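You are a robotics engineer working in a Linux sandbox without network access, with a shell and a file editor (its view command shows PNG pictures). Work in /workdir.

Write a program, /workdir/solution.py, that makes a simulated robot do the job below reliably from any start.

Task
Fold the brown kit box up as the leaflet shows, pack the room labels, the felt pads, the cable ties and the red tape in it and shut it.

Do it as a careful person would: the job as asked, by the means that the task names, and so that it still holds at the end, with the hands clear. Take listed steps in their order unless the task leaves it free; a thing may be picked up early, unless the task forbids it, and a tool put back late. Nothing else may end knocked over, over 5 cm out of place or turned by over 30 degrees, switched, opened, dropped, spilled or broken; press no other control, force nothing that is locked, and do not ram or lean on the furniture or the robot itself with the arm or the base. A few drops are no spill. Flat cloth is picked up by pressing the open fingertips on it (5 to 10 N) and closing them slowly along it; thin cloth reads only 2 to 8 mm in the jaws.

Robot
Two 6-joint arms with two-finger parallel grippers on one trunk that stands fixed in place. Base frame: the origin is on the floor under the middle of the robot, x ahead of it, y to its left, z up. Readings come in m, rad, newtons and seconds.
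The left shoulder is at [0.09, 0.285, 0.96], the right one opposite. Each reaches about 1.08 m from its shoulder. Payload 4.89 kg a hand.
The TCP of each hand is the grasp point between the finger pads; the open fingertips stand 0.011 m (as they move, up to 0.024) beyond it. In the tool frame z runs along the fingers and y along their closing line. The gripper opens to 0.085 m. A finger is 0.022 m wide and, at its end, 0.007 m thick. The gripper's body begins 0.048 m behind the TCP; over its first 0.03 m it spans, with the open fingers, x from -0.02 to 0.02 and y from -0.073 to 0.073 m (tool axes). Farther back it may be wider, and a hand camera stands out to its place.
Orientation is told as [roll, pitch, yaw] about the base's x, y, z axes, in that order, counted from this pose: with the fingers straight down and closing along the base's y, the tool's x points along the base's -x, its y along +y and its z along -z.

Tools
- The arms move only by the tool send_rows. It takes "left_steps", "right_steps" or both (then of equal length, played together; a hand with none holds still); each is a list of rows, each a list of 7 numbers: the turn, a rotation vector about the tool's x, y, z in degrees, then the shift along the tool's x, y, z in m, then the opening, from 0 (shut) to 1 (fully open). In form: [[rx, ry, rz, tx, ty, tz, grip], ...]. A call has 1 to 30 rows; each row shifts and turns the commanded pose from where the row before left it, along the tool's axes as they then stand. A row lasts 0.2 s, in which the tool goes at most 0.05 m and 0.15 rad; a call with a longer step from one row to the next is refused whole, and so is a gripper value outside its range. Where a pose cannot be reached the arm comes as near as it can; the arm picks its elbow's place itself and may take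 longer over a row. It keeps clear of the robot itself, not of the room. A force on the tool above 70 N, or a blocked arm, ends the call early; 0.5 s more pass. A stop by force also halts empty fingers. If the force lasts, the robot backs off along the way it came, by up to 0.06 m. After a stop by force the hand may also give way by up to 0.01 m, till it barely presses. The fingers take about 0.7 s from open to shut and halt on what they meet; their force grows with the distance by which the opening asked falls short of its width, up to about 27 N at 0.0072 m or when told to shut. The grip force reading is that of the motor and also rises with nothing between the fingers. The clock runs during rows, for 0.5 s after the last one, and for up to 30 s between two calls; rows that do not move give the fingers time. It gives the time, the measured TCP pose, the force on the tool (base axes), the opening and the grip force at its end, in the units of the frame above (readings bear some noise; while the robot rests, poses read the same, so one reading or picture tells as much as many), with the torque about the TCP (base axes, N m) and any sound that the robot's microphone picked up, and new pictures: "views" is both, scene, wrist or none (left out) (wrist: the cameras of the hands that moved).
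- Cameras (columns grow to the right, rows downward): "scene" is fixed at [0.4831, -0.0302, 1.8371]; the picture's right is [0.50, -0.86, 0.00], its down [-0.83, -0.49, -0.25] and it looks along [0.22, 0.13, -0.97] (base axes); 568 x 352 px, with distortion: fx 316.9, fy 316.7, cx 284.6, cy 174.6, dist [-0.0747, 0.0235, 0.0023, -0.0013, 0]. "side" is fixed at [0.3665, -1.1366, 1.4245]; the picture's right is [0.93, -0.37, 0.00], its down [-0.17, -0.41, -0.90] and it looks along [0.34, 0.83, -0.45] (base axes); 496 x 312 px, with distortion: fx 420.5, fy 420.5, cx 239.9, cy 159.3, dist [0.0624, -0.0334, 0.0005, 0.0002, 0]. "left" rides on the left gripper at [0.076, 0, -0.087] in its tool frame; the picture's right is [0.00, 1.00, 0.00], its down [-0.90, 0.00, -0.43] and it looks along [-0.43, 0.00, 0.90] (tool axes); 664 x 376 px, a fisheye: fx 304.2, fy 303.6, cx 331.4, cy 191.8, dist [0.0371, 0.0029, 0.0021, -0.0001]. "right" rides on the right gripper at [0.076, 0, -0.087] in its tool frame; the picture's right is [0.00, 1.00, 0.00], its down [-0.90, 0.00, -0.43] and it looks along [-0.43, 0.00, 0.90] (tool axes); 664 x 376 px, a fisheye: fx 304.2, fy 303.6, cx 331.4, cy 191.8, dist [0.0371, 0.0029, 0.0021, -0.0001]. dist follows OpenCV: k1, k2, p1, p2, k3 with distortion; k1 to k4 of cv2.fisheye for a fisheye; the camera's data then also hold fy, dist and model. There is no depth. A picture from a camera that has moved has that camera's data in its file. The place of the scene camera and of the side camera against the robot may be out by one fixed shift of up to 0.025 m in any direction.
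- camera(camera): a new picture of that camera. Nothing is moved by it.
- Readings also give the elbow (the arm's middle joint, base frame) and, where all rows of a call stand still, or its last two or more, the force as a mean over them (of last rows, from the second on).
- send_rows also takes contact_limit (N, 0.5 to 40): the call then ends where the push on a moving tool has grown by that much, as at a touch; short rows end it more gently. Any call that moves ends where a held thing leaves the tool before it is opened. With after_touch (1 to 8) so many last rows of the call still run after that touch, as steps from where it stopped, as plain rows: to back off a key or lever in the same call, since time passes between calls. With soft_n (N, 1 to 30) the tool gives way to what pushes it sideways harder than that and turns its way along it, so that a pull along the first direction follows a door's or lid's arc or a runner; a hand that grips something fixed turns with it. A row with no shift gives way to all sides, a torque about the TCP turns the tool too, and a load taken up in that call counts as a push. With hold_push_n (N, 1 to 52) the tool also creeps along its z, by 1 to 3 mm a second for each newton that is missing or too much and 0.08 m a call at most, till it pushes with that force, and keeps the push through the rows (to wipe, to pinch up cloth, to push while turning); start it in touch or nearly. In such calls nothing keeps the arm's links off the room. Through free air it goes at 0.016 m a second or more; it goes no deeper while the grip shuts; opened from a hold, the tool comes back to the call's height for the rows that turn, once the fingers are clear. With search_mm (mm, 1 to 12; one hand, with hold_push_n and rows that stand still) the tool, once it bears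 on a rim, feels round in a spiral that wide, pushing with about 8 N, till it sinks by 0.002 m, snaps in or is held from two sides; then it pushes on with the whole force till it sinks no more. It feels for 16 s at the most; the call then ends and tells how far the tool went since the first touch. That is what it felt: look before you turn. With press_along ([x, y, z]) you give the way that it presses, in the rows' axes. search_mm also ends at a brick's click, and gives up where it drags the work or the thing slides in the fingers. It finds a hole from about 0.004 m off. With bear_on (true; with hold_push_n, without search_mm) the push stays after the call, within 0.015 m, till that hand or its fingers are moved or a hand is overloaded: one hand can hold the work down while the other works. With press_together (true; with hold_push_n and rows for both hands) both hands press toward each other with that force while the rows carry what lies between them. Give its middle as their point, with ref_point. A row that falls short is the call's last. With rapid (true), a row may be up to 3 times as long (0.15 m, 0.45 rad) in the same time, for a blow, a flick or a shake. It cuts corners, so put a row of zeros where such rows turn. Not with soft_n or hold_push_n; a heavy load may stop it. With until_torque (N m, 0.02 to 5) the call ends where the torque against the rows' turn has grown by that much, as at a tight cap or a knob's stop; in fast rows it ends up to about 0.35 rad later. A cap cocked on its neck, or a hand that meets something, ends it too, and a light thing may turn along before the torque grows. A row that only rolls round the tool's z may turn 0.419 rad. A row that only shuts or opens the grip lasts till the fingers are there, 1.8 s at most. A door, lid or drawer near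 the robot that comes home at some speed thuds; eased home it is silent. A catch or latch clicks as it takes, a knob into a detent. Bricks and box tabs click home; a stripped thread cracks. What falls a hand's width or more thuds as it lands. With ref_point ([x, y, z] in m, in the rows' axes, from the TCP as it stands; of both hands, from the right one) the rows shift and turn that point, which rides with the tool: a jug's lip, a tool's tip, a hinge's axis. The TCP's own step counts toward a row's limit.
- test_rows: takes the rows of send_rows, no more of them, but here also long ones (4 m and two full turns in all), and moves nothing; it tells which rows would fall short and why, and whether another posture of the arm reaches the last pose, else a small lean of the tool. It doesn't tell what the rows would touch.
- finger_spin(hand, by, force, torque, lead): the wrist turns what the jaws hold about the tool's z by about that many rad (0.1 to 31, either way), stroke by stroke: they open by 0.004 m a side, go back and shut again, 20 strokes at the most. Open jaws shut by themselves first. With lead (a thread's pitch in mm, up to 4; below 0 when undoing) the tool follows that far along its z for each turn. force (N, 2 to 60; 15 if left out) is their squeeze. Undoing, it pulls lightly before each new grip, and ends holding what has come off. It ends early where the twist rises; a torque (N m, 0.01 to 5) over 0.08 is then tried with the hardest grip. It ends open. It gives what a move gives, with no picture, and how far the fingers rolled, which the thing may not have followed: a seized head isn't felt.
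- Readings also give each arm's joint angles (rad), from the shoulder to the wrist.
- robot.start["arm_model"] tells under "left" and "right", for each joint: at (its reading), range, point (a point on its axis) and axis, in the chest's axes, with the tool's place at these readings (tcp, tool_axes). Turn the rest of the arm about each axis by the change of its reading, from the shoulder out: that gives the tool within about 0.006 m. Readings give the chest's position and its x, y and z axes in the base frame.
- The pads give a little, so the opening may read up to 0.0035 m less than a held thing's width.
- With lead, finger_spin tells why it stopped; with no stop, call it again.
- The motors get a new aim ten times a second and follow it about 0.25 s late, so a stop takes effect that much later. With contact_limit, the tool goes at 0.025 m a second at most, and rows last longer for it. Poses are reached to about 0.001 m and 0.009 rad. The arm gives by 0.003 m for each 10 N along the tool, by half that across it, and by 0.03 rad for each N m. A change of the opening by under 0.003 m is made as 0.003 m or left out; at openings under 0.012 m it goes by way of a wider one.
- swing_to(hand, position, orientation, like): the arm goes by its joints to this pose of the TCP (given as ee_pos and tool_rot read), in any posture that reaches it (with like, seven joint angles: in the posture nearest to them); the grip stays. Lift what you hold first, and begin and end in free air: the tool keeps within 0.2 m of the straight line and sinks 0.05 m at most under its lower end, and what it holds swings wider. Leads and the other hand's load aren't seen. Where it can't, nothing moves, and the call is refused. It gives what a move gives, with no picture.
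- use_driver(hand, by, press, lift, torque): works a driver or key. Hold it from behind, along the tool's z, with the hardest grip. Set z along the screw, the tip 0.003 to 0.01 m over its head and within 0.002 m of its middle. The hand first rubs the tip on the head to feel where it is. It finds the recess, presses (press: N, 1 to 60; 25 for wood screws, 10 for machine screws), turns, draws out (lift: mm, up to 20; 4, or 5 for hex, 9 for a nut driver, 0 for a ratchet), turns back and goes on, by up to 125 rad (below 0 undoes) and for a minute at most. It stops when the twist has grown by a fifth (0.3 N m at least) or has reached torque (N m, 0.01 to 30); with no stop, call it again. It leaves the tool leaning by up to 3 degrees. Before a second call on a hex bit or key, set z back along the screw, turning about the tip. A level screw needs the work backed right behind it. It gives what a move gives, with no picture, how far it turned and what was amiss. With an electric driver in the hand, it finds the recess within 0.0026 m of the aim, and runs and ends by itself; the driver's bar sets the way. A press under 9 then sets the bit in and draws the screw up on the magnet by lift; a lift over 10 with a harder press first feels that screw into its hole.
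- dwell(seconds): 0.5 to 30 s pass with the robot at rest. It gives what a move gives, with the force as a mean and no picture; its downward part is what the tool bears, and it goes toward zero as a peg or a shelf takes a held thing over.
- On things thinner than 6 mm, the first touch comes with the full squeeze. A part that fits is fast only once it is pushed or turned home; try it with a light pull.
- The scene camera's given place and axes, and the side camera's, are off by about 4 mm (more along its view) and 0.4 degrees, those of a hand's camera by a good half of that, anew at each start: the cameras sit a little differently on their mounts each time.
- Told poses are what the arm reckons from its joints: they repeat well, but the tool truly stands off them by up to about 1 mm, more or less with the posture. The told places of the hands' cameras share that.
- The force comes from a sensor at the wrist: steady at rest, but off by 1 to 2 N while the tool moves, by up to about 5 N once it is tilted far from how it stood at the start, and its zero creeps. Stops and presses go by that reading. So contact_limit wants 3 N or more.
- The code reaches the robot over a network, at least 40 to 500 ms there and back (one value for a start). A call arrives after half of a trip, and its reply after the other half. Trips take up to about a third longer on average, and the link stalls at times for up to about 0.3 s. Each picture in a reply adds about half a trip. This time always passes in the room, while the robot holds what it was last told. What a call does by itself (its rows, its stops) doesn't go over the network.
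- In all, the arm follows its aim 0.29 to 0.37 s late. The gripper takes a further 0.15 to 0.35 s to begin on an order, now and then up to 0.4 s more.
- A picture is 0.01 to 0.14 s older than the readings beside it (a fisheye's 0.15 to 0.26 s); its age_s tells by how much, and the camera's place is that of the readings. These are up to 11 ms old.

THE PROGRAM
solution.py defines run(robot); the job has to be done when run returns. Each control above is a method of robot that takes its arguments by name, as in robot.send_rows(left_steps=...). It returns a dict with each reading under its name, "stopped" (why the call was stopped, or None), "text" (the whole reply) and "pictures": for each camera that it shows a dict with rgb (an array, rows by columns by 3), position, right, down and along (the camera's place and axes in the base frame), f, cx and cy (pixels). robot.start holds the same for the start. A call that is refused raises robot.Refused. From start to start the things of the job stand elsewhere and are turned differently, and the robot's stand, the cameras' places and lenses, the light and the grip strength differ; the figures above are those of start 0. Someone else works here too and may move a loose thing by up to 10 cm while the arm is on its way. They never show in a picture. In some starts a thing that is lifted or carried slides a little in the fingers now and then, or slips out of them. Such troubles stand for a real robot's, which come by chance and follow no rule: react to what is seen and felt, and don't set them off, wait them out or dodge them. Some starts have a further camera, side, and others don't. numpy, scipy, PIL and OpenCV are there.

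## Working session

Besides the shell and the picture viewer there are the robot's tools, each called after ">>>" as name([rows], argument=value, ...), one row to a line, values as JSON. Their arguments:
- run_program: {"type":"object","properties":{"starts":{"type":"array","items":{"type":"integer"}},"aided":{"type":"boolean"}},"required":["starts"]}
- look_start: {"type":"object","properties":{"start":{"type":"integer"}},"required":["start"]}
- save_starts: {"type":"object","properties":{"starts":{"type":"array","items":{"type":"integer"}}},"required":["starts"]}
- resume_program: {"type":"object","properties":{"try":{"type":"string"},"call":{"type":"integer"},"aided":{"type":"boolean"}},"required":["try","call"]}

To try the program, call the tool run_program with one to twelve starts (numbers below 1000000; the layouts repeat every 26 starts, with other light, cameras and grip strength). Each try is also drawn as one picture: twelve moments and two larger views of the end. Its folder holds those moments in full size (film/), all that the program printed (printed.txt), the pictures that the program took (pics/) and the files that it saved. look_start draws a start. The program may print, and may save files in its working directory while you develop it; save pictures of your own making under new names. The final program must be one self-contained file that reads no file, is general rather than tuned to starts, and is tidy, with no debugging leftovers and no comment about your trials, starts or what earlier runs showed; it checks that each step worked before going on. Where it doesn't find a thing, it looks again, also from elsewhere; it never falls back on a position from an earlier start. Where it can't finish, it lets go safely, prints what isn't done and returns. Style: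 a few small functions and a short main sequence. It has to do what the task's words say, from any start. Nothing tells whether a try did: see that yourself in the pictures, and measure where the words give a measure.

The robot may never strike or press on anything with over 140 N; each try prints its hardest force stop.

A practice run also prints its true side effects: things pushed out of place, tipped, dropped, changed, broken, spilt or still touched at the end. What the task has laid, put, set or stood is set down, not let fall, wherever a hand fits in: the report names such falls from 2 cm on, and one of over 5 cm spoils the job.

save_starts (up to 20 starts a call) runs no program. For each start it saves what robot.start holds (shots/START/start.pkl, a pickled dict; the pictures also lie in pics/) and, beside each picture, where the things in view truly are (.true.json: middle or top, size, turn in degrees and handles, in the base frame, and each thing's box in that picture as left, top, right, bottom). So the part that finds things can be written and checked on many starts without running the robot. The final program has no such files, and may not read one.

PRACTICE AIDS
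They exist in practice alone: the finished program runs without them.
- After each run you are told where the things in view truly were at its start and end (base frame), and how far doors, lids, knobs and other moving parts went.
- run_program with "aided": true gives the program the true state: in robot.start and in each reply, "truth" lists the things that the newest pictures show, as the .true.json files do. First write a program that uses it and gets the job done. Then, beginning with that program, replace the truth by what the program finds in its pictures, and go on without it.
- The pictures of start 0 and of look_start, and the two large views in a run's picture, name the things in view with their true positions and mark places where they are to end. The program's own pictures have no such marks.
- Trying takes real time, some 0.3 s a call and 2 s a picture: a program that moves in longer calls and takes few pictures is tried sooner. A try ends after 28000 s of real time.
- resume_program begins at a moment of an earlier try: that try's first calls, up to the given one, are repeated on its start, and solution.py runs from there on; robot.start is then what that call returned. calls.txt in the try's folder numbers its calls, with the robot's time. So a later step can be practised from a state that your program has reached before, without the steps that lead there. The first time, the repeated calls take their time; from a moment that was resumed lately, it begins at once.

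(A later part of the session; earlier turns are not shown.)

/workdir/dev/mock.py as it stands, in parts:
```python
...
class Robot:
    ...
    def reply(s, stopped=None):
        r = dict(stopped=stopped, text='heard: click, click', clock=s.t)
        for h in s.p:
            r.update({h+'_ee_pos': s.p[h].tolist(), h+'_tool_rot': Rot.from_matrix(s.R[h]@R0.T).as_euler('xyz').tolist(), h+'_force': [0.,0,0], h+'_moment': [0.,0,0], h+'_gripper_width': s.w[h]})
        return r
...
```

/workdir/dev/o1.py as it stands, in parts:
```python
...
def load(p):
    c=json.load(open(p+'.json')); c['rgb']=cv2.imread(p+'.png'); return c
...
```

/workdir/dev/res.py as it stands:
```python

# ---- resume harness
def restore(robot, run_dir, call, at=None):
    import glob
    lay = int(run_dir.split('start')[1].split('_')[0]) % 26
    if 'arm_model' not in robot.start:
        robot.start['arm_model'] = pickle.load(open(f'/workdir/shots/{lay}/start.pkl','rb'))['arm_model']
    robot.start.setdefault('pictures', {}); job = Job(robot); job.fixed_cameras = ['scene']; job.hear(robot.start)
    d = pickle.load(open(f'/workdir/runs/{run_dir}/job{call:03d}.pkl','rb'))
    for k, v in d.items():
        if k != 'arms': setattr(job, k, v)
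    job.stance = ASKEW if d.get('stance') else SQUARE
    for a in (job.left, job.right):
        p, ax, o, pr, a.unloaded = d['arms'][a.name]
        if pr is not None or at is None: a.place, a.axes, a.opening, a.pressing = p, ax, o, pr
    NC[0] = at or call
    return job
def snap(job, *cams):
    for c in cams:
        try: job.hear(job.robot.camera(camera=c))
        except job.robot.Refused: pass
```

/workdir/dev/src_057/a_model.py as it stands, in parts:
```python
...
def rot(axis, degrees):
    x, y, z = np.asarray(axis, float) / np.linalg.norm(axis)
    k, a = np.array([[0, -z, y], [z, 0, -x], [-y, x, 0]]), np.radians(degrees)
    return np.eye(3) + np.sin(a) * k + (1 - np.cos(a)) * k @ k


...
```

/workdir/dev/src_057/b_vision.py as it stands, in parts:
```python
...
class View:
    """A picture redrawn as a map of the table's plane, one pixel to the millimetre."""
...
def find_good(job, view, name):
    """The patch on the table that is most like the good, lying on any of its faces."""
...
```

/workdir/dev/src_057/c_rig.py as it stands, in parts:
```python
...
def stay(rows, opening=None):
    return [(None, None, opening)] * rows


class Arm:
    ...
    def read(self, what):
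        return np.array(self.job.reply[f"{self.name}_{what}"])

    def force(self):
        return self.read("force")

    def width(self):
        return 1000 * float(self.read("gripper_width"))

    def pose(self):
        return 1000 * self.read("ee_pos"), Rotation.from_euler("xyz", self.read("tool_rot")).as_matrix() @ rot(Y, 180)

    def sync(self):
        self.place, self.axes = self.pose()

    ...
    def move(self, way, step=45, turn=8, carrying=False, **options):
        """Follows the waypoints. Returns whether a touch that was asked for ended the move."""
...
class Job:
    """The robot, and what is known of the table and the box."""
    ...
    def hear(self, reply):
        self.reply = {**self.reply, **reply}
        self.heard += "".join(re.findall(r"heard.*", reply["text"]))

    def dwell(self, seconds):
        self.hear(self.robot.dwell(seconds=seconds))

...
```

```bash
cd /workdir; cp solution.py dev/clean_059.py; ls runs/059_start311 runs/059_start311/film; cat runs/059_start311/printed.txt; sed -n 160,260p runs/059_start311/calls.txt | awk '{printf "%s %s %s | ", $1,$2,$4}'
```

```text
runs/059_start311:
calls.txt
film
film.png
pics
printed.txt
solution.py

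runs/059_start311/film:
00_0s.png
01_22s.png
02_57s.png
03_106s.png
04_154s.png
05_220s.png
06_316s.png
07_439s.png
08_604s.png
09_707s.png
10_833s.png
11_966s.png
raise back wall: stopped in row 1 (left hand): the force on the tool passed its limit at 70 N (the readings are from after the stop); the commanded pose is now the measured one
raise back wall: stopped in row 1 (left hand): the force on the tool passed its limit at 70 N (the readings are from after the stop); the commanded pose is now the measured one
The box is folded, packed and shut.
160 464.1 send_rows | 161 464.2 camera | 162 470.0 send_rows | 163 472.0 send_rows | 164 473.8 send_rows | 165 475.4 send_rows | 166 476.9 send_rows | 167 478.5 send_rows | 168 481.7 send_rows | 169 481.8 camera | 170 485.5 send_rows | 171 490.3 send_rows | 172 492.1 send_rows | 173 493.9 send_rows | 174 497.9 send_rows | 175 502.1 send_rows | 176 506.3 send_rows | 177 508.5 send_rows | 178 511.3 send_rows | 179 513.3 send_rows | 180 515.0 send_rows | 181 516.6 send_rows | 182 518.2 send_rows | 183 519.8 send_rows | 184 520.7 send_rows | 185 522.8 send_rows | 186 524.8 send_rows | 187 526.8 send_rows | 188 529.6 send_rows | 189 529.7 camera | 190 532.8 send_rows | 191 534.8 send_rows | 192 536.7 send_rows | 193 538.3 send_rows | 194 539.9 send_rows | 195 541.4 send_rows | 196 544.6 send_rows | 197 544.6 camera | 198 548.1 send_rows | 199 550.5 send_rows | 200 552.3 send_rows | 201 554.1 send_rows | 202 558.1 send_rows | 203 562.3 send_rows | 204 566.5 send_rows | 205 568.7 send_rows | 206 571.5 send_rows | 207 573.5 send_rows | 208 575.3 send_rows | 209 576.9 send_rows | 210 578.4 send_rows | 211 580.0 send_rows | 212 581.1 send_rows | 213 583.4 send_rows | 214 585.4 send_rows | 215 587.4 send_rows | 216 590.2 send_rows | 217 590.3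 camera | 218 593.4 send_rows | 219 595.4 send_rows | 220 597.2 send_rows | 221 598.8 send_rows | 222 600.4 send_rows | 223 601.9 send_rows | 224 604.1 send_rows | 225 604.2 camera | 226 607.9 send_rows | 227 611.0 send_rows | 228 612.8 send_rows | 229 614.6 send_rows | 230 618.6 send_rows | 231 622.8 send_rows | 232 627.0 send_rows | 233 629.1 send_rows | 234 631.9 send_rows | 235 633.9 send_rows | 236 635.7 send_rows | 237 637.3 send_rows | 238 638.9 send_rows | 239 640.5 send_rows | 240 643.5 send_rows | 241 646.0 send_rows | 242 646.1 camera | 243 651.6 send_rows | 244 656.5 send_rows | 245 660.8 send_rows | 246 671.4 dwell | 247 674.1 send_rows | 248 678.5 send_rows | 249 678.6 camera | 250 684.2 send_rows | 251 688.9 send_rows | 252 693.6 send_rows | 253 704.2 dwell | 254 707.0 send_rows | 255 711.4 send_rows | 256 711.4 camera | 257 714.6 send_rows | 258 717.0 send_rows | 259 722.0 send_rows | 260 724.9 send_rows | 
```

View /workdir/runs/059_start311/film.png

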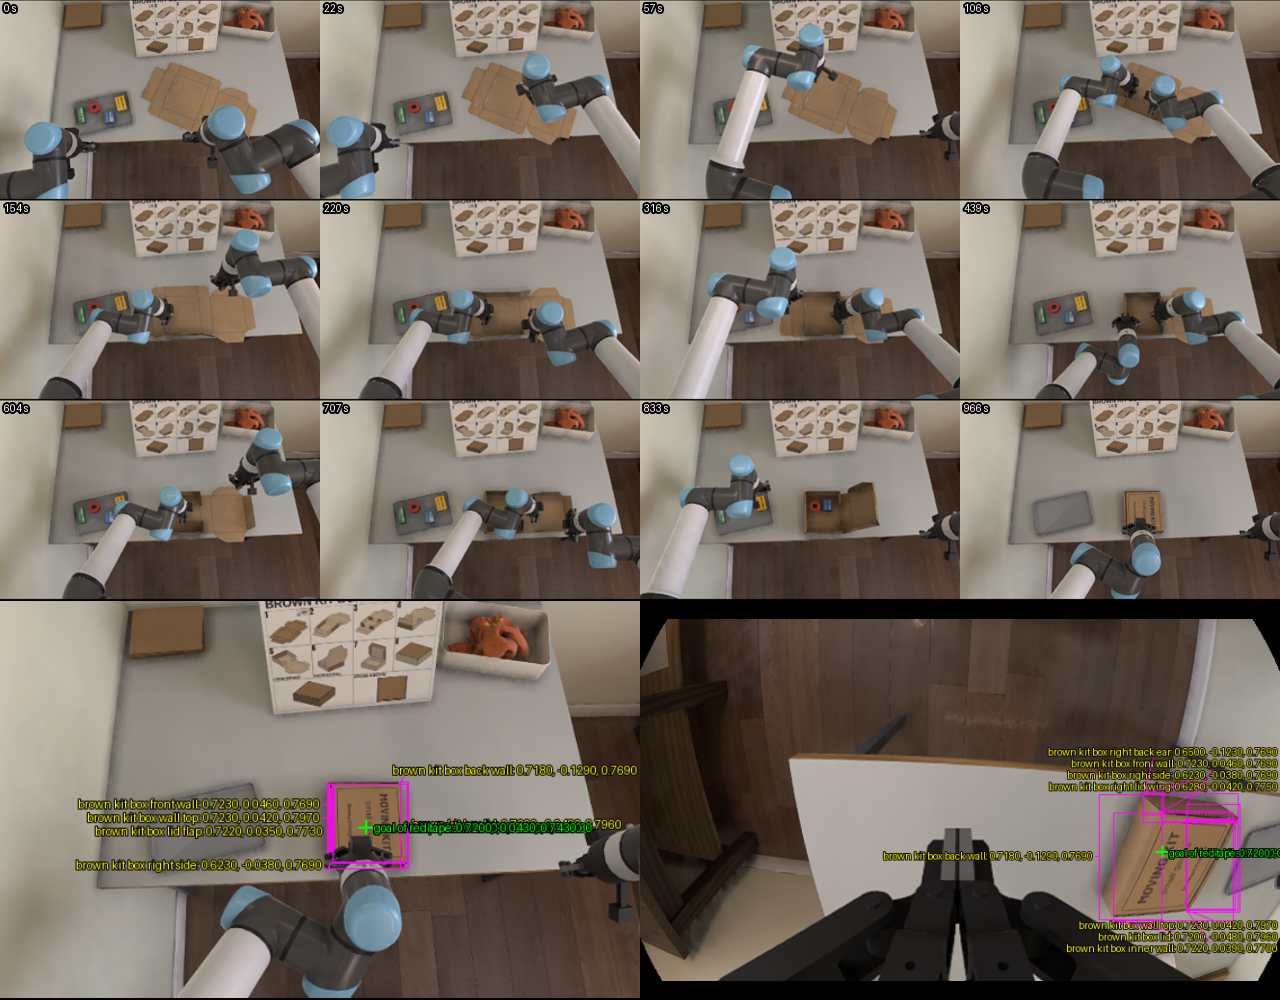

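```bash
cd /workdir; cat > dev/r1.py <<'E'
def run(robot):
    robot.start['arm_model'] = pickle.load(open(f'/workdir/shots/25/start.pkl','rb'))['arm_model']
    robot.start.setdefault('pictures', {}); job = Job(robot); job.hear(robot.start)
    arm = job.left
    def pr(t): print(t, arm.pose()[0], arm.force(), job.right.force(), job.right.pose()[0], arm.read('joint angles'), job.reply['stopped'])
    pr('start')
    arm.opening = 0
    arm.unloaded = arm.force()
    print(arm.move([(arm.place - 24*Z, None, None)], step=3, contact_limit=4)); pr('touch')
    arm.sync()
    for _ in range(3):
        change = (arm.force() - arm.unloaded - 38 * Z) * (0.25, 0.25, 0.45)
        print('change', change)
        arm.move([(arm.place + change / 2, None, None), (arm.place + change, None, None)] + stay(2)); pr('bear')
    snap(job, 'scene', 'left', 'right')
    job.dwell(1); pr('dwell')
E
dev/mk dev/res.py dev/r1.py
```

```text
(no output)
```

>>> resume_program(try="059_start311", call=179, aided=true)

```text
start 311: the program ran to its end; ended at 522 s after 8 calls; force stops 0; side effects: sundries box lid is still touched; sundries box flap is still touched; picture: runs/060_start311/film.png
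truly, at the start (base frame, m): brown kit box middle [0.808, -0.068, 0.741], turned 154.0 degrees; room labels middle [0.781, 0.25, 0.753], turned -166.0 degrees; brown kit box inside top [0.808, -0.069, 0.743], turned 154.0 degrees; felt pads middle [0.714, 0.305, 0.754], turned -174.0 degrees; cable ties middle [0.729, 0.439, 0.753], turned -167.0 degrees; red tape middle [0.766, 0.378, 0.753], turned -169.0 degrees; brown kit box right back ear middle [0.648, -0.116, 0.741], turned to 0.0 degrees (shut 90.0, open 0.0); goods tray middle [0.738, 0.339, 0.746], turned -169.0 degrees; brown kit box right side middle [0.696, -0.014, 0.741], turned to 0.0 degrees (shut 90.0, open 0.0); brown kit box right lid wing middle [0.608, -0.223, 0.741], turned to 0.0 degrees (shut 90.0, open 0.0); brown kit box back wall middle [0.759, -0.171, 0.741], turned to -0.0 degrees (shut 90.0, open 0.0); brown kit box right front ear middle [0.745, 0.087, 0.741], turned to -0.0 degrees (shut 90.0, open 0.0); brown kit box lid middle [0.712, -0.269, 0.741], turned to 0.0 degrees (shut 90.0, open 0.0); brown kit box lid flap middle [0.667, -0.363, 0.741], turned to 0.0 degrees (shut 90.0, open 0.0); brown kit box front wall middle [0.858, 0.035, 0.741], turned to -0.0 degrees (shut 90.0, open 0.0)
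truly, at the end (base frame, m): brown kit box middle [0.716, -0.045, 0.744], turned 179.0 degrees; room labels middle [0.781, 0.25, 0.753], turned -166.0 degrees; brown kit box inside top [0.716, -0.046, 0.745], turned 179.0 degrees; felt pads middle [0.714, 0.305, 0.754], turned -174.0 degrees; cable ties middle [0.729, 0.439, 0.753], turned -167.0 degrees; red tape middle [0.766, 0.378, 0.753], turned -169.0 degrees; brown kit box lid flap middle [0.71, -0.349, 0.767], turned to 89.1 degrees (shut 90.0, open 0.0); brown kit box back wall middle [0.714, -0.159, 0.741], turned to 1.5 degrees (shut 90.0, open 0.0); brown kit box lid middle [0.712, -0.268, 0.742], turned to 0.9 degrees (shut 90.0, open 0.0); brown kit box right back ear middle [0.647, -0.13, 0.769], turned to 85.1 degrees (shut 90.0, open 0.0); brown kit box left back ear middle [0.782, -0.133, 0.769], turned to 84.5 degrees (shut 90.0, open 0.0); brown kit box right lid wing middle [0.598, -0.269, 0.743], turned to 0.1 degrees (shut 90.0, open 0.0); brown kit box left lid wing middle [0.825, -0.274, 0.743], turned to 0.1 degrees (shut 90.0, open 0.0); brown kit box right side middle [0.619, -0.044, 0.772], turned to 89.3 degrees (shut 90.0, open 0.0); brown kit box left side middle [0.813, -0.047, 0.772], turned to 89.3 degrees (shut 90.0, open 0.0); brown kit box inner wall middle [0.717, 0.034, 0.774], turned to 89.0 degrees (shut 90.0, open 0.0)
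truly, parts that move: brown kit box right back ear turns from 90 (shut) to 0 (open) degrees: 0 at the start, -27.9 to 147.7 on the way, 85.1 at the end; brown kit box right side turns from 90 (shut) to 0 (open) degrees: 0 at the start, 0 to 146.8 on the way, 89.3 at the end; brown kit box right lid wing turns from 90 (shut) to 0 (open) degrees: 0 at the start, 0 to 0.1 on the way, 0.1 at the end; brown kit box back wall turns from 90 (shut) to 0 (open) degrees: -0 at the start, -0 to 86 on the way, 1.5 at the end; brown kit box right front ear turns from 90 (shut) to 0 (open) degrees: -0 at the start, -27.9 to 146.1 on the way, 89.6 at the end; brown kit box lid turns from 90 (shut) to 0 (open) degrees: 0 at the start, -0.5 to 1.6 on the way, 0.9 at the end; brown kit box lid flap turns from 90 (shut) to 0 (open) degrees: 0 at the start, -0.9 to 89.7 on the way, 89.1 at the end; brown kit box front wall turns from 90 (shut) to 0 (open) degrees: -0 at the start, -0.1 to 90.7 on the way, 89.5 at the end
start [ 708.9 -206.7  778.4] [-0.3 -0.7 -0.3] [0.3 0.  0.2] [ 707.6 -349.6  780.2] [ 0.5  1.1  0.   1.   2.3  1.1 -1. ] None
True
touch [ 708.9 -206.5  769.6] [-0.6 -0.2  1.5] [ 0.1 -0.4 -0.4] [ 707.3 -349.7  782.2] [ 0.5  1.1  0.   1.   2.3  1.1 -1. ] stopped in row 5 (left hand): the force on the tool changed by as much as was asked; the commanded pose now lies on the row's line, as far along as the tool got
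change [ -0.1   0.1 -16.3]
bear [ 708.8 -206.5  768.7] [-8.1  2.9 27.5] [ 3.5 -1.4 -4.6] [ 707.3 -349.7  781.6] [ 0.5  1.1  0.   1.   2.4  1.1 -1. ] None
change [-1.9  0.9 -4.6]
bear [ 708.6 -206.4  768.6] [-3.9  0.  34.4] [ 1.5 -1.6 -4.6] [ 707.3 -349.7  781.5] [ 0.5  1.1  0.   1.   2.4  1.1 -1. ] None
change [-0.9  0.2 -1.5]
bear [ 708.5 -206.3  768.6] [-2.6 -0.5 36.6] [ 1.5 -1.5 -5.1] [ 707.2 -349.7  781.5] [ 0.5  1.1  0.   1.   2.4  1.1 -1. ] None
dwell [ 708.5 -206.3  768.6] [-2.7 -0.1 36.9] [ 2.8 -2.  -4.8] [ 707.2 -349.7  781.5] [ 0.5  1.1  0.   1.   2.4  1.1 -1. ] None
```

```bash
cd /workdir; cat > dev/r1.py <<'E'
def run(robot):
    robot.start['arm_model'] = pickle.load(open(f'/workdir/shots/25/start.pkl','rb'))['arm_model']
    robot.start.setdefault('pictures', {}); job = Job(robot); job.hear(robot.start)
    arm = job.left
    def pr(t): print(t, arm.pose()[0], arm.force(), job.right.force(), job.right.pose()[0], job.right.width(), job.reply['stopped'])
    pr('start'); print(robot.start['text'][:700])
    job.dwell(1); pr('dwell')
    snap(job, 'scene', 'left', 'right')
    r = job.right; r.opening = 0
    try: r.move(stay(4, 55))
    except Trouble as t: print(t)
    pr('open')
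    try: r.move([(r.place + 100 * Z, None, None)])
    except Trouble as t: print(t)
    pr('up')
E
dev/mk dev/res.py dev/r1.py
```

```text
(no output)
```

>>> resume_program(try="059_start311", call=183, aided=true)

```text
start 311: the program ran to its end; ended at 525 s after 6 calls; force stops 1, the hardest at 70 N; side effects: sundries box lid is still touched; picture: runs/061_start311/film.png
truly, at the start (base frame, m): brown kit box middle [0.808, -0.068, 0.741], turned 154.0 degrees; room labels middle [0.781, 0.25, 0.753], turned -166.0 degrees; brown kit box inside top [0.808, -0.069, 0.743], turned 154.0 degrees; felt pads middle [0.714, 0.305, 0.754], turned -174.0 degrees; cable ties middle [0.729, 0.439, 0.753], turned -167.0 degrees; red tape middle [0.766, 0.378, 0.753], turned -169.0 degrees; brown kit box right back ear middle [0.648, -0.116, 0.741], turned to 0.0 degrees (shut 90.0, open 0.0); goods tray middle [0.738, 0.339, 0.746], turned -169.0 degrees; brown kit box right side middle [0.696, -0.014, 0.741], turned to 0.0 degrees (shut 90.0, open 0.0); brown kit box right lid wing middle [0.608, -0.223, 0.741], turned to 0.0 degrees (shut 90.0, open 0.0); brown kit box back wall middle [0.759, -0.171, 0.741], turned to -0.0 degrees (shut 90.0, open 0.0); brown kit box right front ear middle [0.745, 0.087, 0.741], turned to -0.0 degrees (shut 90.0, open 0.0); brown kit box lid middle [0.712, -0.269, 0.741], turned to 0.0 degrees (shut 90.0, open 0.0); brown kit box lid flap middle [0.667, -0.363, 0.741], turned to 0.0 degrees (shut 90.0, open 0.0); brown kit box front wall middle [0.858, 0.035, 0.741], turned to -0.0 degrees (shut 90.0, open 0.0)
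truly, at the end (base frame, m): brown kit box middle [0.716, -0.044, 0.744], turned 179.0 degrees; room labels middle [0.781, 0.25, 0.753], turned -166.0 degrees; felt pads middle [0.714, 0.305, 0.754], turned -174.0 degrees; cable ties middle [0.729, 0.439, 0.753], turned -167.0 degrees; red tape middle [0.766, 0.378, 0.753], turned -169.0 degrees; brown kit box back wall middle [0.714, -0.159, 0.741], turned to 1.7 degrees (shut 90.0, open 0.0); brown kit box lid middle [0.712, -0.268, 0.741], turned to 0.0 degrees (shut 90.0, open 0.0); brown kit box right back ear middle [0.647, -0.13, 0.769], turned to 85.1 degrees (shut 90.0, open 0.0); brown kit box left back ear middle [0.782, -0.132, 0.769], turned to 84.5 degrees (shut 90.0, open 0.0); brown kit box lid flap middle [0.711, -0.363, 0.76], turned to 51.4 degrees (shut 90.0, open 0.0); brown kit box right lid wing middle [0.599, -0.269, 0.742], turned to 0.4 degrees (shut 90.0, open 0.0); brown kit box left lid wing middle [0.826, -0.273, 0.742], turned to 0.3 degrees (shut 90.0, open 0.0); brown kit box right side middle [0.619, -0.044, 0.772], turned to 89.3 degrees (shut 90.0, open 0.0); brown kit box left side middle [0.813, -0.047, 0.772], turned to 89.3 degrees (shut 90.0, open 0.0); brown kit box inner wall middle [0.718, 0.034, 0.774], turned to 89.0 degrees (shut 90.0, open 0.0); brown kit box wall top middle [0.718, 0.037, 0.802], turned to 90.3 degrees (shut 90.0, open 0.0)
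truly, parts that move: brown kit box right back ear turns from 90 (shut) to 0 (open) degrees: 0 at the start, 0 to 85.1 on the way, 85.1 at the end; brown kit box right side turns from 90 (shut) to 0 (open) degrees: 0 at the start, 0 to 89.3 on the way, 89.3 at the end; brown kit box right lid wing turns from 90 (shut) to 0 (open) degrees: 0 at the start, 0 to 0.4 on the way, 0.4 at the end; brown kit box back wall turns from 90 (shut) to 0 (open) degrees: -0 at the start, -0 to 1.7 on the way, 1.7 at the end; brown kit box right front ear turns from 90 (shut) to 0 (open) degrees: -0 at the start, -0 to -0 on the way, -0 at the end; brown kit box lid turns from 90 (shut) to 0 (open) degrees: 0 at the start, -0.5 to 1 on the way, 0 at the end; brown kit box lid flap turns from 90 (shut) to 0 (open) degrees: 0 at the start, 0 to 89.7 on the way, 51.4 at the end; brown kit box front wall turns from 90 (shut) to 0 (open) degrees: -0 at the start, -0 to -0 on the way, -0 at the end
start [ 708.7 -206.5  768.8] [-2.9 -0.1 36.6] [ 3.3 -1.3 -4.8] [ 707.3 -349.8  781.5] 2.7 None
clock: 519.8
left_ee_pos: [0.7087, -0.2065, 0.7688]
left_tool_rot: [0.014, -0.52, -1.597]
left_force: [-2.9, -0.1, 36.6]
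left_mean force: [-3.09, 0.05, 36.66]
left_moment: [-0.07, 0.07, -0.02]
left_gripper_width: 0.0
left_finger_force: 28.8
left_joint angles: [0.499, 1.101, 0.0, 1.007, 2.375, 1.119, -1.033]
left_elbow: [0.3891, 0.2329, 1.152]
right_ee_pos: [0.7073, -0.3498, 0.7815]
right_tool_rot: [0.0, -0.007, -0.021]
right_force: [3.3, -1.3, -4.8]
right_mean force: [2.8, -1.26, -5.1]
right_moment: [0.05, 0.44, -0.05]
right_gripper_width: 0.0027
right_finger_force: 33.7
right_joint angles: [-0.099, 0.651, 0.0, 1.7, 2.358, 1.569, -0.079]
right_elbow: [0.3169, -0.439, 1.298]
left joints allow
dwell [ 708.7 -206.5  768.8] [-3.2  0.2 36.5] [ 3.  -1.5 -4.8] [ 707.3 -349.8  781.5] 2.7 None
stopped in row 1 (left hand): the force on the tool passed its limit at 70 N (the readings are from after the stop); the commanded pose is now the measured one
open [ 709.  -206.3  769.2] [-1.8 -1.7  2.3] [ 0.4  0.  -0.5] [ 707.8 -349.8  780.3] 48.5 stopped in row 1 (left hand): the force on the tool passed its limit at 70 N (the readings are from after the stop); the commanded pose is now the measured one
up [ 709.7 -205.9  769.1] [-1.2 -0.3  3. ] [ 0.6  0.4 -0.6] [ 706.8 -350.   880.4] 55.300000000000004 None
```

```bash
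cd /workdir; cat > dev/r1.py <<'E'
def run(robot):
    robot.start['arm_model'] = pickle.load(open(f'/workdir/shots/25/start.pkl','rb'))['arm_model']
    robot.start.setdefault('pictures', {}); job = Job(robot); job.hear(robot.start)
    arm = job.left
    def pr(t): print(t, arm.pose()[0], arm.force(), job.right.force(), job.right.pose()[0], job.right.width(), job.reply['stopped'])
    r = job.right; r.opening = 0
    for w in (3, 6, 10, 16, 24, 34, 44, 55):
        try: r.move(stay(3, w))
        except Trouble as t: print(t)
        pr('open %d' % w)
    snap(job, 'scene', 'left', 'right')
    try: r.move([(r.place + 100 * Z, None, None)])
    except Trouble as t: print(t)
    pr('up')
E
dev/mk dev/res.py dev/r1.py; ls runs/061_start311/pics
```

```text
229_scene.json
229_scene.png
230_left.json
230_left.png
231_right.json
231_right.png
```

>>> resume_program(try="059_start311", call=183)

```text
start 311: the program ran to its end; ended at 536 s after 12 calls; force stops 0; side effects: sundries box lid is still touched; picture: runs/062_start311/film.png
truly, at the start (base frame, m): brown kit box middle [0.808, -0.068, 0.741], turned 154.0 degrees; room labels middle [0.781, 0.25, 0.753], turned -166.0 degrees; brown kit box inside top [0.808, -0.069, 0.743], turned 154.0 degrees; felt pads middle [0.714, 0.305, 0.754], turned -174.0 degrees; cable ties middle [0.729, 0.439, 0.753], turned -167.0 degrees; red tape middle [0.766, 0.378, 0.753], turned -169.0 degrees; brown kit box right back ear middle [0.648, -0.116, 0.741], turned to 0.0 degrees (shut 90.0, open 0.0); goods tray middle [0.738, 0.339, 0.746], turned -169.0 degrees; brown kit box right side middle [0.696, -0.014, 0.741], turned to 0.0 degrees (shut 90.0, open 0.0); brown kit box right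 lid wing middle [0.608, -0.223, 0.741], turned to 0.0 degrees (shut 90.0, open 0.0); brown kit box back wall middle [0.759, -0.171, 0.741], turned to -0.0 degrees (shut 90.0, open 0.0); brown kit box right front ear middle [0.745, 0.087, 0.741], turned to -0.0 degrees (shut 90.0, open 0.0); brown kit box lid middle [0.712, -0.269, 0.741], turned to 0.0 degrees (shut 90.0, open 0.0); brown kit box lid flap middle [0.667, -0.363, 0.741], turned to 0.0 degrees (shut 90.0, open 0.0); brown kit box front wall middle [0.858, 0.035, 0.741], turned to -0.0 degrees (shut 90.0, open 0.0)
truly, at the end (base frame, m): brown kit box middle [0.716, -0.045, 0.744], turned 179.0 degrees; room labels middle [0.781, 0.25, 0.753], turned -166.0 degrees; felt pads middle [0.714, 0.305, 0.754], turned -174.0 degrees; cable ties middle [0.729, 0.439, 0.753], turned -167.0 degrees; red tape middle [0.766, 0.378, 0.753], turned -169.0 degrees; brown kit box back wall middle [0.714, -0.159, 0.741], turned to 1.6 degrees (shut 90.0, open 0.0); brown kit box lid middle [0.712, -0.268, 0.741], turned to 0.1 degrees (shut 90.0, open 0.0); brown kit box right back ear middle [0.647, -0.13, 0.769], turned to 85.1 degrees (shut 90.0, open 0.0); brown kit box left back ear middle [0.782, -0.133, 0.769], turned to 84.5 degrees (shut 90.0, open 0.0); brown kit box lid flap middle [0.71, -0.364, 0.76], turned to 51.4 degrees (shut 90.0, open 0.0); brown kit box right lid wing middle [0.598, -0.269, 0.742], turned to 0.3 degrees (shut 90.0, open 0.0); brown kit box left lid wing middle [0.825, -0.273, 0.742], turned to 0.4 degrees (shut 90.0, open 0.0); brown kit box right side middle [0.619, -0.044, 0.772], turned to 89.3 degrees (shut 90.0, open 0.0); brown kit box left side middle [0.813, -0.047,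 0.772], turned to 89.3 degrees (shut 90.0, open 0.0); brown kit box inner wall middle [0.717, 0.034, 0.774], turned to 89.0 degrees (shut 90.0, open 0.0); brown kit box wall top middle [0.717, 0.037, 0.802], turned to 90.2 degrees (shut 90.0, open 0.0)
truly, parts that move: brown kit box right back ear turns from 90 (shut) to 0 (open) degrees: 0 at the start, 0 to 85.1 on the way, 85.1 at the end; brown kit box right side turns from 90 (shut) to 0 (open) degrees: 0 at the start, 0 to 89.3 on the way, 89.3 at the end; brown kit box right lid wing turns from 90 (shut) to 0 (open) degrees: 0 at the start, 0 to 0.3 on the way, 0.3 at the end; brown kit box back wall turns from 90 (shut) to 0 (open) degrees: -0 at the start, -0 to 1.6 on the way, 1.6 at the end; brown kit box right front ear turns from 90 (shut) to 0 (open) degrees: -0 at the start, -0 to -0 on the way, -0 at the end; brown kit box lid turns from 90 (shut) to 0 (open) degrees: 0 at the start, -0.5 to 1 on the way, 0.1 at the end; brown kit box lid flap turns from 90 (shut) to 0 (open) degrees: 0 at the start, 0 to 89.7 on the way, 51.4 at the end; brown kit box front wall turns from 90 (shut) to 0 (open) degrees: -0 at the start, -0 to -0 on the way, -0 at the end
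open 3 [ 708.7 -206.5  768.8] [-3.   0.1 36.8] [ 3.4 -1.4 -5. ] [ 707.3 -349.8  781.4] 2.7 None
open 6 [ 708.7 -206.5  768.5] [-2.3  0.  36. ] [ 0.  -2.1  0.7] [ 707.  -350.1  781.3] 6.0 None
open 10 [ 708.7 -206.5  768.5] [-2.5 -0.3 35.9] [-0.4 -1.4 -0.7] [ 707.2 -350.2  780.8] 10.0 None
open 16 [ 708.7 -206.5  768.5] [-2.2 -0.1 35.9] [ 1.2 -1.5 -0.5] [ 706.6 -349.5  780.7] 16.299999999999997 None
open 24 [ 708.7 -206.5  768.5] [-2.5  0.1 36.3] [ 0.  -1.2 -1.3] [ 706.9 -349.6  780.3] 24.5 None
open 34 [ 708.7 -206.5  768.5] [-2.6  0.  36.2] [ 0.6 -0.9 -1.1] [ 706.3 -349.6  781. ] 34.3 None
open 44 [ 708.7 -206.5  768.5] [-2.8 -0.2 36.1] [ 0.5 -0.8 -1.2] [ 706.7 -349.6  780.6] 44.900000000000006 None
open 55 [ 708.7 -206.5  768.5] [-2.6 -0.2 36.1] [ 0.7 -0.3 -0.6] [ 707.4 -349.3  781.5] 54.699999999999996 None
up [ 708.7 -206.5  768.5] [-2.4 -0.1 35.6] [-0.2 -0.3 -1. ] [ 706.8 -349.8  880.9] 54.699999999999996 None
```

```bash
cd /workdir; cat > dev/r1.py <<'E'
def run(robot):
    robot.start['arm_model'] = pickle.load(open(f'/workdir/shots/25/start.pkl','rb'))['arm_model']
    robot.start.setdefault('pictures', {}); job = Job(robot); job.hear(robot.start)
    arm = job.left
    def pr(t): print(t, arm.pose()[0], arm.force(), job.right.force(), job.right.pose()[0], job.right.width(), job.reply['stopped'])
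    r = job.right; r.opening = 0
    try: r.move(stay(3, 6) + stay(4, 55) + [(r.place + 100 * Z, None, None)])
    except Trouble as t: print(t)
    pr('up')
E
dev/mk dev/res.py dev/r1.py; sed -n 255,345p runs/059_start307/calls.txt | awk '{printf "%s %s %s | ", $1,$2,$4}'; ls runs/059_start307/pics | tail -50 | grep png | tr '\n' ' '
```

```text
255 742.1 send_rows | 256 744.5 send_rows | 257 749.1 send_rows | 258 751.7 send_rows | 259 754.4 send_rows | 260 756.6 send_rows | 261 756.8 camera | 262 761.1 send_rows | 263 761.2 camera | 264 763.7 send_rows | 265 763.9 camera | 266 768.1 send_rows | 267 768.3 camera | 268 772.5 send_rows | 269 772.7 camera | 270 775.2 send_rows | 271 775.4 camera | 272 779.5 send_rows | 273 779.7 camera | 274 783.9 send_rows | 275 784.1 camera | 276 786.6 send_rows | 277 790.0 send_rows | 278 792.3 send_rows | 279 793.4 send_rows | 280 795.0 send_rows | 281 797.0 send_rows | 282 799.3 send_rows | 283 799.4 camera | 284 803.5 send_rows | 285 803.7 camera | 286 808.0 send_rows | 287 808.2 camera | 288 810.7 send_rows | 289 810.9 camera | 290 815.0 send_rows | 291 815.2 camera | 292 819.5 send_rows | 293 819.6 camera | 294 822.2 send_rows | 295 822.4 camera | 296 826.5 send_rows | 297 826.7 camera | 298 830.9 send_rows | 299 834.4 send_rows | 300 836.8 send_rows | 301 839.0 send_rows | 302 841.0 send_rows | 303 843.2 send_rows | 304 843.4 camera | 305 846.0 send_rows | 306 846.2 camera | 307 850.4 send_rows | 308 850.5 camera | 309 854.8 send_rows | 310 855.0 camera | 311 859.1 send_rows | 312 859.3 camera | 313 863.6 send_rows | 314 867.0 send_rows | 315 869.4 send_rows | 316 873.6 send_rows | 317 876.3 send_rows | 318 878.9 send_rows | 319 881.1 send_rows | 320 881.3 camera | 321 884.4 send_rows | 322 884.6 camera | 323 889.1 send_rows | 324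 889.3 camera | 325 893.4 send_rows | 326 893.6 camera | 327 897.1 send_rows | 328 897.2 camera | 329 902.1 send_rows | 330 905.5 send_rows | 331 909.4 send_rows | 332 911.0 send_rows | 333 914.8 send_rows | 334 916.8 send_rows | 335 918.8 send_rows | 336 923.2 send_rows | 337 924.8 send_rows | 338 926.9 send_rows | 339 928.5 send_rows | 340 929.9 send_rows | 341 931.3 send_rows | 342 932.7 send_rows | 343 934.4 send_rows | 344 936.0 send_rows | 345 937.6 send_rows | 314_left.png 316_left.png 318_left.png 320_left.png 323_left.png 325_left.png 333_left.png 335_left.png 337_left.png 339_left.png 341_left.png 343_left.png 346_left.png 348_left.png 355_left.png 357_left.png 359_left.png 361_left.png 363_left.png 372_left.png 374_left.png 376_left.png 378_left.png 380_left.png 416_left.png 
```

>>> resume_program(try="059_start311", call=183)

```text
start 311: the program ran to its end; ended at 521 s after 1 calls; force stops 1, the hardest at 70 N; side effects: sundries box lid is still touched; sundries box flap is still touched; picture: runs/063_start311/film.png
truly, at the start (base frame, m): brown kit box middle [0.808, -0.068, 0.741], turned 154.0 degrees; room labels middle [0.781, 0.25, 0.753], turned -166.0 degrees; brown kit box inside top [0.808, -0.069, 0.743], turned 154.0 degrees; felt pads middle [0.714, 0.305, 0.754], turned -174.0 degrees; cable ties middle [0.729, 0.439, 0.753], turned -167.0 degrees; red tape middle [0.766, 0.378, 0.753], turned -169.0 degrees; brown kit box right back ear middle [0.648, -0.116, 0.741], turned to 0.0 degrees (shut 90.0, open 0.0); goods tray middle [0.738, 0.339, 0.746], turned -169.0 degrees; brown kit box right side middle [0.696, -0.014, 0.741], turned to 0.0 degrees (shut 90.0, open 0.0); brown kit box right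 lid wing middle [0.608, -0.223, 0.741], turned to 0.0 degrees (shut 90.0, open 0.0); brown kit box back wall middle [0.759, -0.171, 0.741], turned to -0.0 degrees (shut 90.0, open 0.0); brown kit box right front ear middle [0.745, 0.087, 0.741], turned to -0.0 degrees (shut 90.0, open 0.0); brown kit box lid middle [0.712, -0.269, 0.741], turned to 0.0 degrees (shut 90.0, open 0.0); brown kit box lid flap middle [0.667, -0.363, 0.741], turned to 0.0 degrees (shut 90.0, open 0.0); brown kit box front wall middle [0.858, 0.035, 0.741], turned to -0.0 degrees (shut 90.0, open 0.0)
truly, at the end (base frame, m): brown kit box middle [0.716, -0.044, 0.744], turned 179.0 degrees; room labels middle [0.781, 0.25, 0.753], turned -166.0 degrees; felt pads middle [0.714, 0.305, 0.754], turned -174.0 degrees; cable ties middle [0.729, 0.439, 0.753], turned -167.0 degrees; red tape middle [0.766, 0.378, 0.753], turned -169.0 degrees; brown kit box lid flap middle [0.71, -0.353, 0.764], turned to 80.3 degrees (shut 90.0, open 0.0); brown kit box back wall middle [0.714, -0.159, 0.741], turned to 1.6 degrees (shut 90.0, open 0.0); brown kit box lid middle [0.712, -0.268, 0.741], turned to 0.0 degrees (shut 90.0, open 0.0); brown kit box right back ear middle [0.647, -0.13, 0.769], turned to 85.1 degrees (shut 90.0, open 0.0); brown kit box left back ear middle [0.782, -0.132, 0.769], turned to 84.5 degrees (shut 90.0, open 0.0); brown kit box right lid wing middle [0.599, -0.269, 0.742], turned to 0.3 degrees (shut 90.0, open 0.0); brown kit box left lid wing middle [0.825, -0.273, 0.742], turned to 0.3 degrees (shut 90.0, open 0.0); brown kit box right side middle [0.619, -0.043, 0.772], turned to 89.3 degrees (shut 90.0, open 0.0); brown kit box left side middle [0.813, -0.047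, 0.772], turned to 89.3 degrees (shut 90.0, open 0.0); brown kit box inner wall middle [0.718, 0.035, 0.774], turned to 89.0 degrees (shut 90.0, open 0.0); brown kit box wall top middle [0.718, 0.038, 0.801], turned to 90.3 degrees (shut 90.0, open 0.0)
truly, parts that move: brown kit box right back ear turns from 90 (shut) to 0 (open) degrees: 0 at the start, 0 to 85.1 on the way, 85.1 at the end; brown kit box right side turns from 90 (shut) to 0 (open) degrees: 0 at the start, 0 to 89.3 on the way, 89.3 at the end; brown kit box right lid wing turns from 90 (shut) to 0 (open) degrees: 0 at the start, 0 to 0.3 on the way, 0.3 at the end; brown kit box back wall turns from 90 (shut) to 0 (open) degrees: -0 at the start, -0 to 1.6 on the way, 1.6 at the end; brown kit box right front ear turns from 90 (shut) to 0 (open) degrees: -0 at the start, -0 to -0 on the way, -0 at the end; brown kit box lid turns from 90 (shut) to 0 (open) degrees: 0 at the start, -0.5 to 1 on the way, 0 at the end; brown kit box lid flap turns from 90 (shut) to 0 (open) degrees: 0 at the start, 0 to 89.7 on the way, 80.3 at the end; brown kit box front wall turns from 90 (shut) to 0 (open) degrees: -0 at the start, -0 to -0 on the way, -0 at the end
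stopped in row 2 (left hand): the force on the tool passed its limit at 70 N (the readings are from after the stop); the commanded pose is now the measured one
up [ 709.1 -206.2  769.1] [-2.7  0.5  3.6] [ 0.6 -1.6  0.9] [ 707.7 -349.8  781. ] 16.0 stopped in row 2 (left hand): the force on the tool passed its limit at 70 N (the readings are from after the stop); the commanded pose is now the measured one
```

```bash
cd /workdir; cat > dev/r1.py <<'E'
def run(robot):
    robot.start['arm_model'] = pickle.load(open(f'/workdir/shots/25/start.pkl','rb'))['arm_model']
    robot.start.setdefault('pictures', {}); job = Job(robot); job.hear(robot.start)
    arm = job.left
    def pr(t): print(t, arm.pose()[0], arm.force(), job.right.force(), job.right.pose()[0], job.right.width(), job.reply['stopped'])
    r = job.right; r.opening = 0
    r.move([(r.place - 2 * Z, None, None)] + stay(2)); pr('down')
    try: r.move(stay(4, 55) + [(r.place + 100 * Z, None, None)])
    except Trouble as t: print(t)
    pr('up')
E
dev/mk dev/res.py dev/r1.py; python3 - <<'E'
import cv2,numpy as np
ims=[]
for n in (314,316,318,320,323,325,333,335,355,357,372,374):
    im=cv2.imread(f'runs/059_start307/pics/{n}_left.png'); cv2.putText(im,str(n),(5,20),0,0.7,(0,0,255),2); ims.append(im)
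cv2.imwrite('view/a.png', cv2.resize(np.vstack([np.hstack(ims[i:i+3]) for i in range(0,12,3)]),None,fx=0.75,fy=0.75))
E
```

```text
(no output)
```

>>> resume_program(try="059_start311", call=183)

```text
start 311: the program ran to its end; ended at 524 s after 2 calls; force stops 0; side effects: sundries box lid is still touched; picture: runs/064_start311/film.png
truly, at the start (base frame, m): brown kit box middle [0.808, -0.068, 0.741], turned 154.0 degrees; room labels middle [0.781, 0.25, 0.753], turned -166.0 degrees; brown kit box inside top [0.808, -0.069, 0.743], turned 154.0 degrees; felt pads middle [0.714, 0.305, 0.754], turned -174.0 degrees; cable ties middle [0.729, 0.439, 0.753], turned -167.0 degrees; red tape middle [0.766, 0.378, 0.753], turned -169.0 degrees; brown kit box right back ear middle [0.648, -0.116, 0.741], turned to 0.0 degrees (shut 90.0, open 0.0); goods tray middle [0.738, 0.339, 0.746], turned -169.0 degrees; brown kit box right side middle [0.696, -0.014, 0.741], turned to 0.0 degrees (shut 90.0, open 0.0); brown kit box right lid wing middle [0.608, -0.223, 0.741], turned to 0.0 degrees (shut 90.0, open 0.0); brown kit box back wall middle [0.759, -0.171, 0.741], turned to -0.0 degrees (shut 90.0, open 0.0); brown kit box right front ear middle [0.745, 0.087, 0.741], turned to -0.0 degrees (shut 90.0, open 0.0); brown kit box lid middle [0.712, -0.269, 0.741], turned to 0.0 degrees (shut 90.0, open 0.0); brown kit box lid flap middle [0.667, -0.363, 0.741], turned to 0.0 degrees (shut 90.0, open 0.0); brown kit box front wall middle [0.858, 0.035, 0.741], turned to -0.0 degrees (shut 90.0, open 0.0)
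truly, at the end (base frame, m): brown kit box middle [0.716, -0.045, 0.744], turned 179.0 degrees; room labels middle [0.781, 0.25, 0.753], turned -166.0 degrees; felt pads middle [0.714, 0.305, 0.754], turned -174.0 degrees; cable ties middle [0.729, 0.439, 0.753], turned -167.0 degrees; red tape middle [0.766, 0.378, 0.753], turned -169.0 degrees; brown kit box back wall middle [0.714, -0.159, 0.741], turned to 1.6 degrees (shut 90.0, open 0.0); brown kit box lid middle [0.712, -0.268, 0.741], turned to 0.1 degrees (shut 90.0, open 0.0); brown kit box right back ear middle [0.647, -0.13, 0.769], turned to 85.1 degrees (shut 90.0, open 0.0); brown kit box left back ear middle [0.782, -0.133, 0.769], turned to 84.5 degrees (shut 90.0, open 0.0); brown kit box lid flap middle [0.71, -0.364, 0.76], turned to 51.6 degrees (shut 90.0, open 0.0); brown kit box right lid wing middle [0.598, -0.269, 0.742], turned to 0.4 degrees (shut 90.0, open 0.0); brown kit box left lid wing middle [0.825, -0.274, 0.742], turned to 0.3 degrees (shut 90.0, open 0.0); brown kit box right side middle [0.619, -0.044, 0.772], turned to 89.3 degrees (shut 90.0, open 0.0); brown kit box left side middle [0.813, -0.047, 0.772], turned to 89.3 degrees (shut 90.0, open 0.0); brown kit box inner wall middle [0.717, 0.034, 0.774], turned to 89.0 degrees (shut 90.0, open 0.0); brown kit box wall top middle [0.717, 0.037, 0.801], turned to 90.3 degrees (shut 90.0, open 0.0)
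truly, parts that move: brown kit box right back ear turns from 90 (shut) to 0 (open) degrees: 0 at the start, 0 to 85.1 on the way, 85.1 at the end; brown kit box right side turns from 90 (shut) to 0 (open) degrees: 0 at the start, 0 to 89.3 on the way, 89.3 at the end; brown kit box right lid wing turns from 90 (shut) to 0 (open) degrees: 0 at the start, 0 to 0.4 on the way, 0.4 at the end; brown kit box back wall turns from 90 (shut) to 0 (open) degrees: -0 at the start, -0 to 1.6 on the way, 1.6 at the end; brown kit box right front ear turns from 90 (shut) to 0 (open) degrees: -0 at the start, -0 to -0 on the way, -0 at the end; brown kit box lid turns from 90 (shut) to 0 (open) degrees: 0 at the start, -0.5 to 1 on the way, 0.1 at the end; brown kit box lid flap turns from 90 (shut) to 0 (open) degrees: 0 at the start, 0 to 89.7 on the way, 51.6 at the end; brown kit box front wall turns from 90 (shut) to 0 (open) degrees: -0 at the start, -0 to -0 on the way, -0 at the end
down [ 708.7 -206.5  768.5] [-2.5 -0.5 36.1] [ 2.7 -1.  -3.8] [ 707.1 -349.5  779.7] 2.7 None
up [ 708.7 -206.5  768.5] [-2.2 -0.2 35.9] [ 0.5  0.3 -0.9] [ 706.5 -348.9  879. ] 55.300000000000004 None
```

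View /workdir/view/a.png

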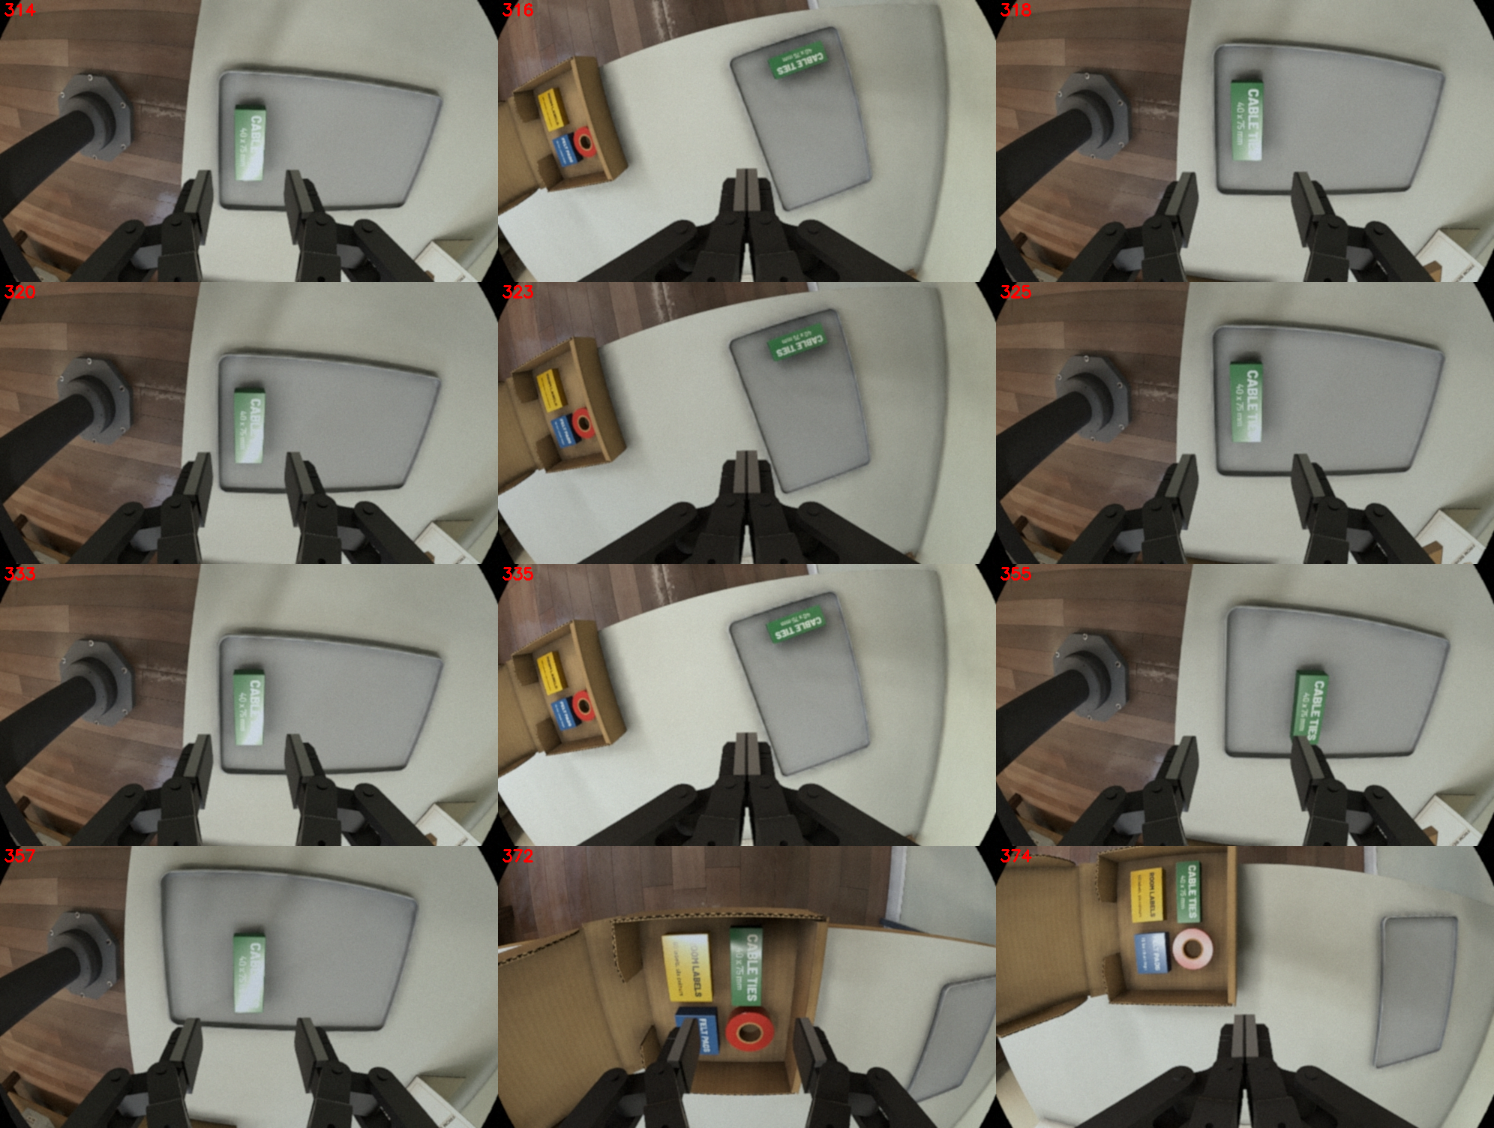

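```bash
cd /workdir; cat runs/059_start307/pics/314_left.json | head -c 900; echo; cat runs/05[0-8]*/log.txt | grep -o 'fit [01]\.[0-9]*' | sort | uniq -c | awk '{printf "%s:%s ", $3,$1}'; cat > /tmp/g.py <<'E'
import json,sys,types
exec(open('dev/clean_059.py').read())
job=types.SimpleNamespace(state=dict(x=729.,y=-40.,z=740.,yaw=180.),edge=(0,615),table=740)
job.point=lambda p: np.array([729,-40,740])+rot(Z,180)@np.array(p,float)
for n,name in [(k,'cable ties') for k in (314,316,318,320,323,325,333,335,337,339,355,357,372,374)]+[(374,'red tape'),(374,'felt pads'),(376,'red tape'),(372,'room labels')]:
    pic=json.load(open(f'runs/059_start307/pics/{n}_left.json')); pic['rgb']=cv2.imread(f'runs/059_start307/pics/{n}_left.png')[...,::-1]
    pic.setdefault('f',pic.get('fx'))
    v=View('left',pic,(730,200,740),420,(),job.edge,None)
    g=find_good(job,v,name)
    print(n,name, g and (g['size'], round(g['fit'],2), g['place'].round(0), round(g['yaw'])))
E
python3 /tmp/g.py
```

```text
{"position": [0.7009, 0.4514, 0.9679], "right": [0.9813, 0.1923, -0.002], "down": [0.1743, -0.8851, 0.4316], "along": [0.0813, -0.4239, -0.902], "f": 304.2, "cx": 331.4, "cy": 191.8, "fy": 303.6, "dist": [0.0371, 0.0029, 0.0021, -0.0001], "model": "fisheye", "age_s": 0.21}
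0.71:1 0.76:1 0.80:1 0.82:2 0.84:2 0.87:2 0.88:7 0.89:9 0.90:12 0.91:14 0.92:14 0.93:20 0.94:26 0.95:21 0.96:44 0.97:45 0.98:8 314 cable ties None
316 cable ties ((80, 30, 18), np.float64(0.95), array([721., 352.,   0.]), 100)
318 cable ties ((30, 18, 80), np.float64(0.6), array([715., 377.,   0.]), 101)
320 cable ties None
323 cable ties ((80, 30, 18), np.float64(0.94), array([720., 352.,   0.]), 100)
325 cable ties ((30, 18, 80), np.float64(0.6), array([715., 377.,   0.]), 101)
333 cable ties None
335 cable ties ((80, 30, 18), np.float64(0.94), array([719., 351.,   0.]), 100)
337 cable ties ((30, 18, 80), np.float64(0.61), array([713., 378.,   0.]), 101)
339 cable ties None
355 cable ties ((80, 30, 18), np.float64(0.94), array([791., 336.,   0.]), 101)
357 cable ties None
372 cable ties ((80, 30, 18), np.float64(0.88), array([688., -16.,   0.]), 180)
374 cable ties ((80, 30, 18), np.float64(0.8), array([689., -16.,   0.]), 182)
374 red tape ((54, 54, 19), np.float64(0.71), array([763., -13.,   0.]), 157)
374 felt pads ((55, 45, 20), np.float64(0.77), array([767., -72.,   0.]), 183)
376 red tape ((54, 54, 19), np.float64(0.7), array([763., -18.,   0.]), 6)
372 room labels ((70, 45, 18), np.float64(0.74), array([694., -75.,   0.]), 180)
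```

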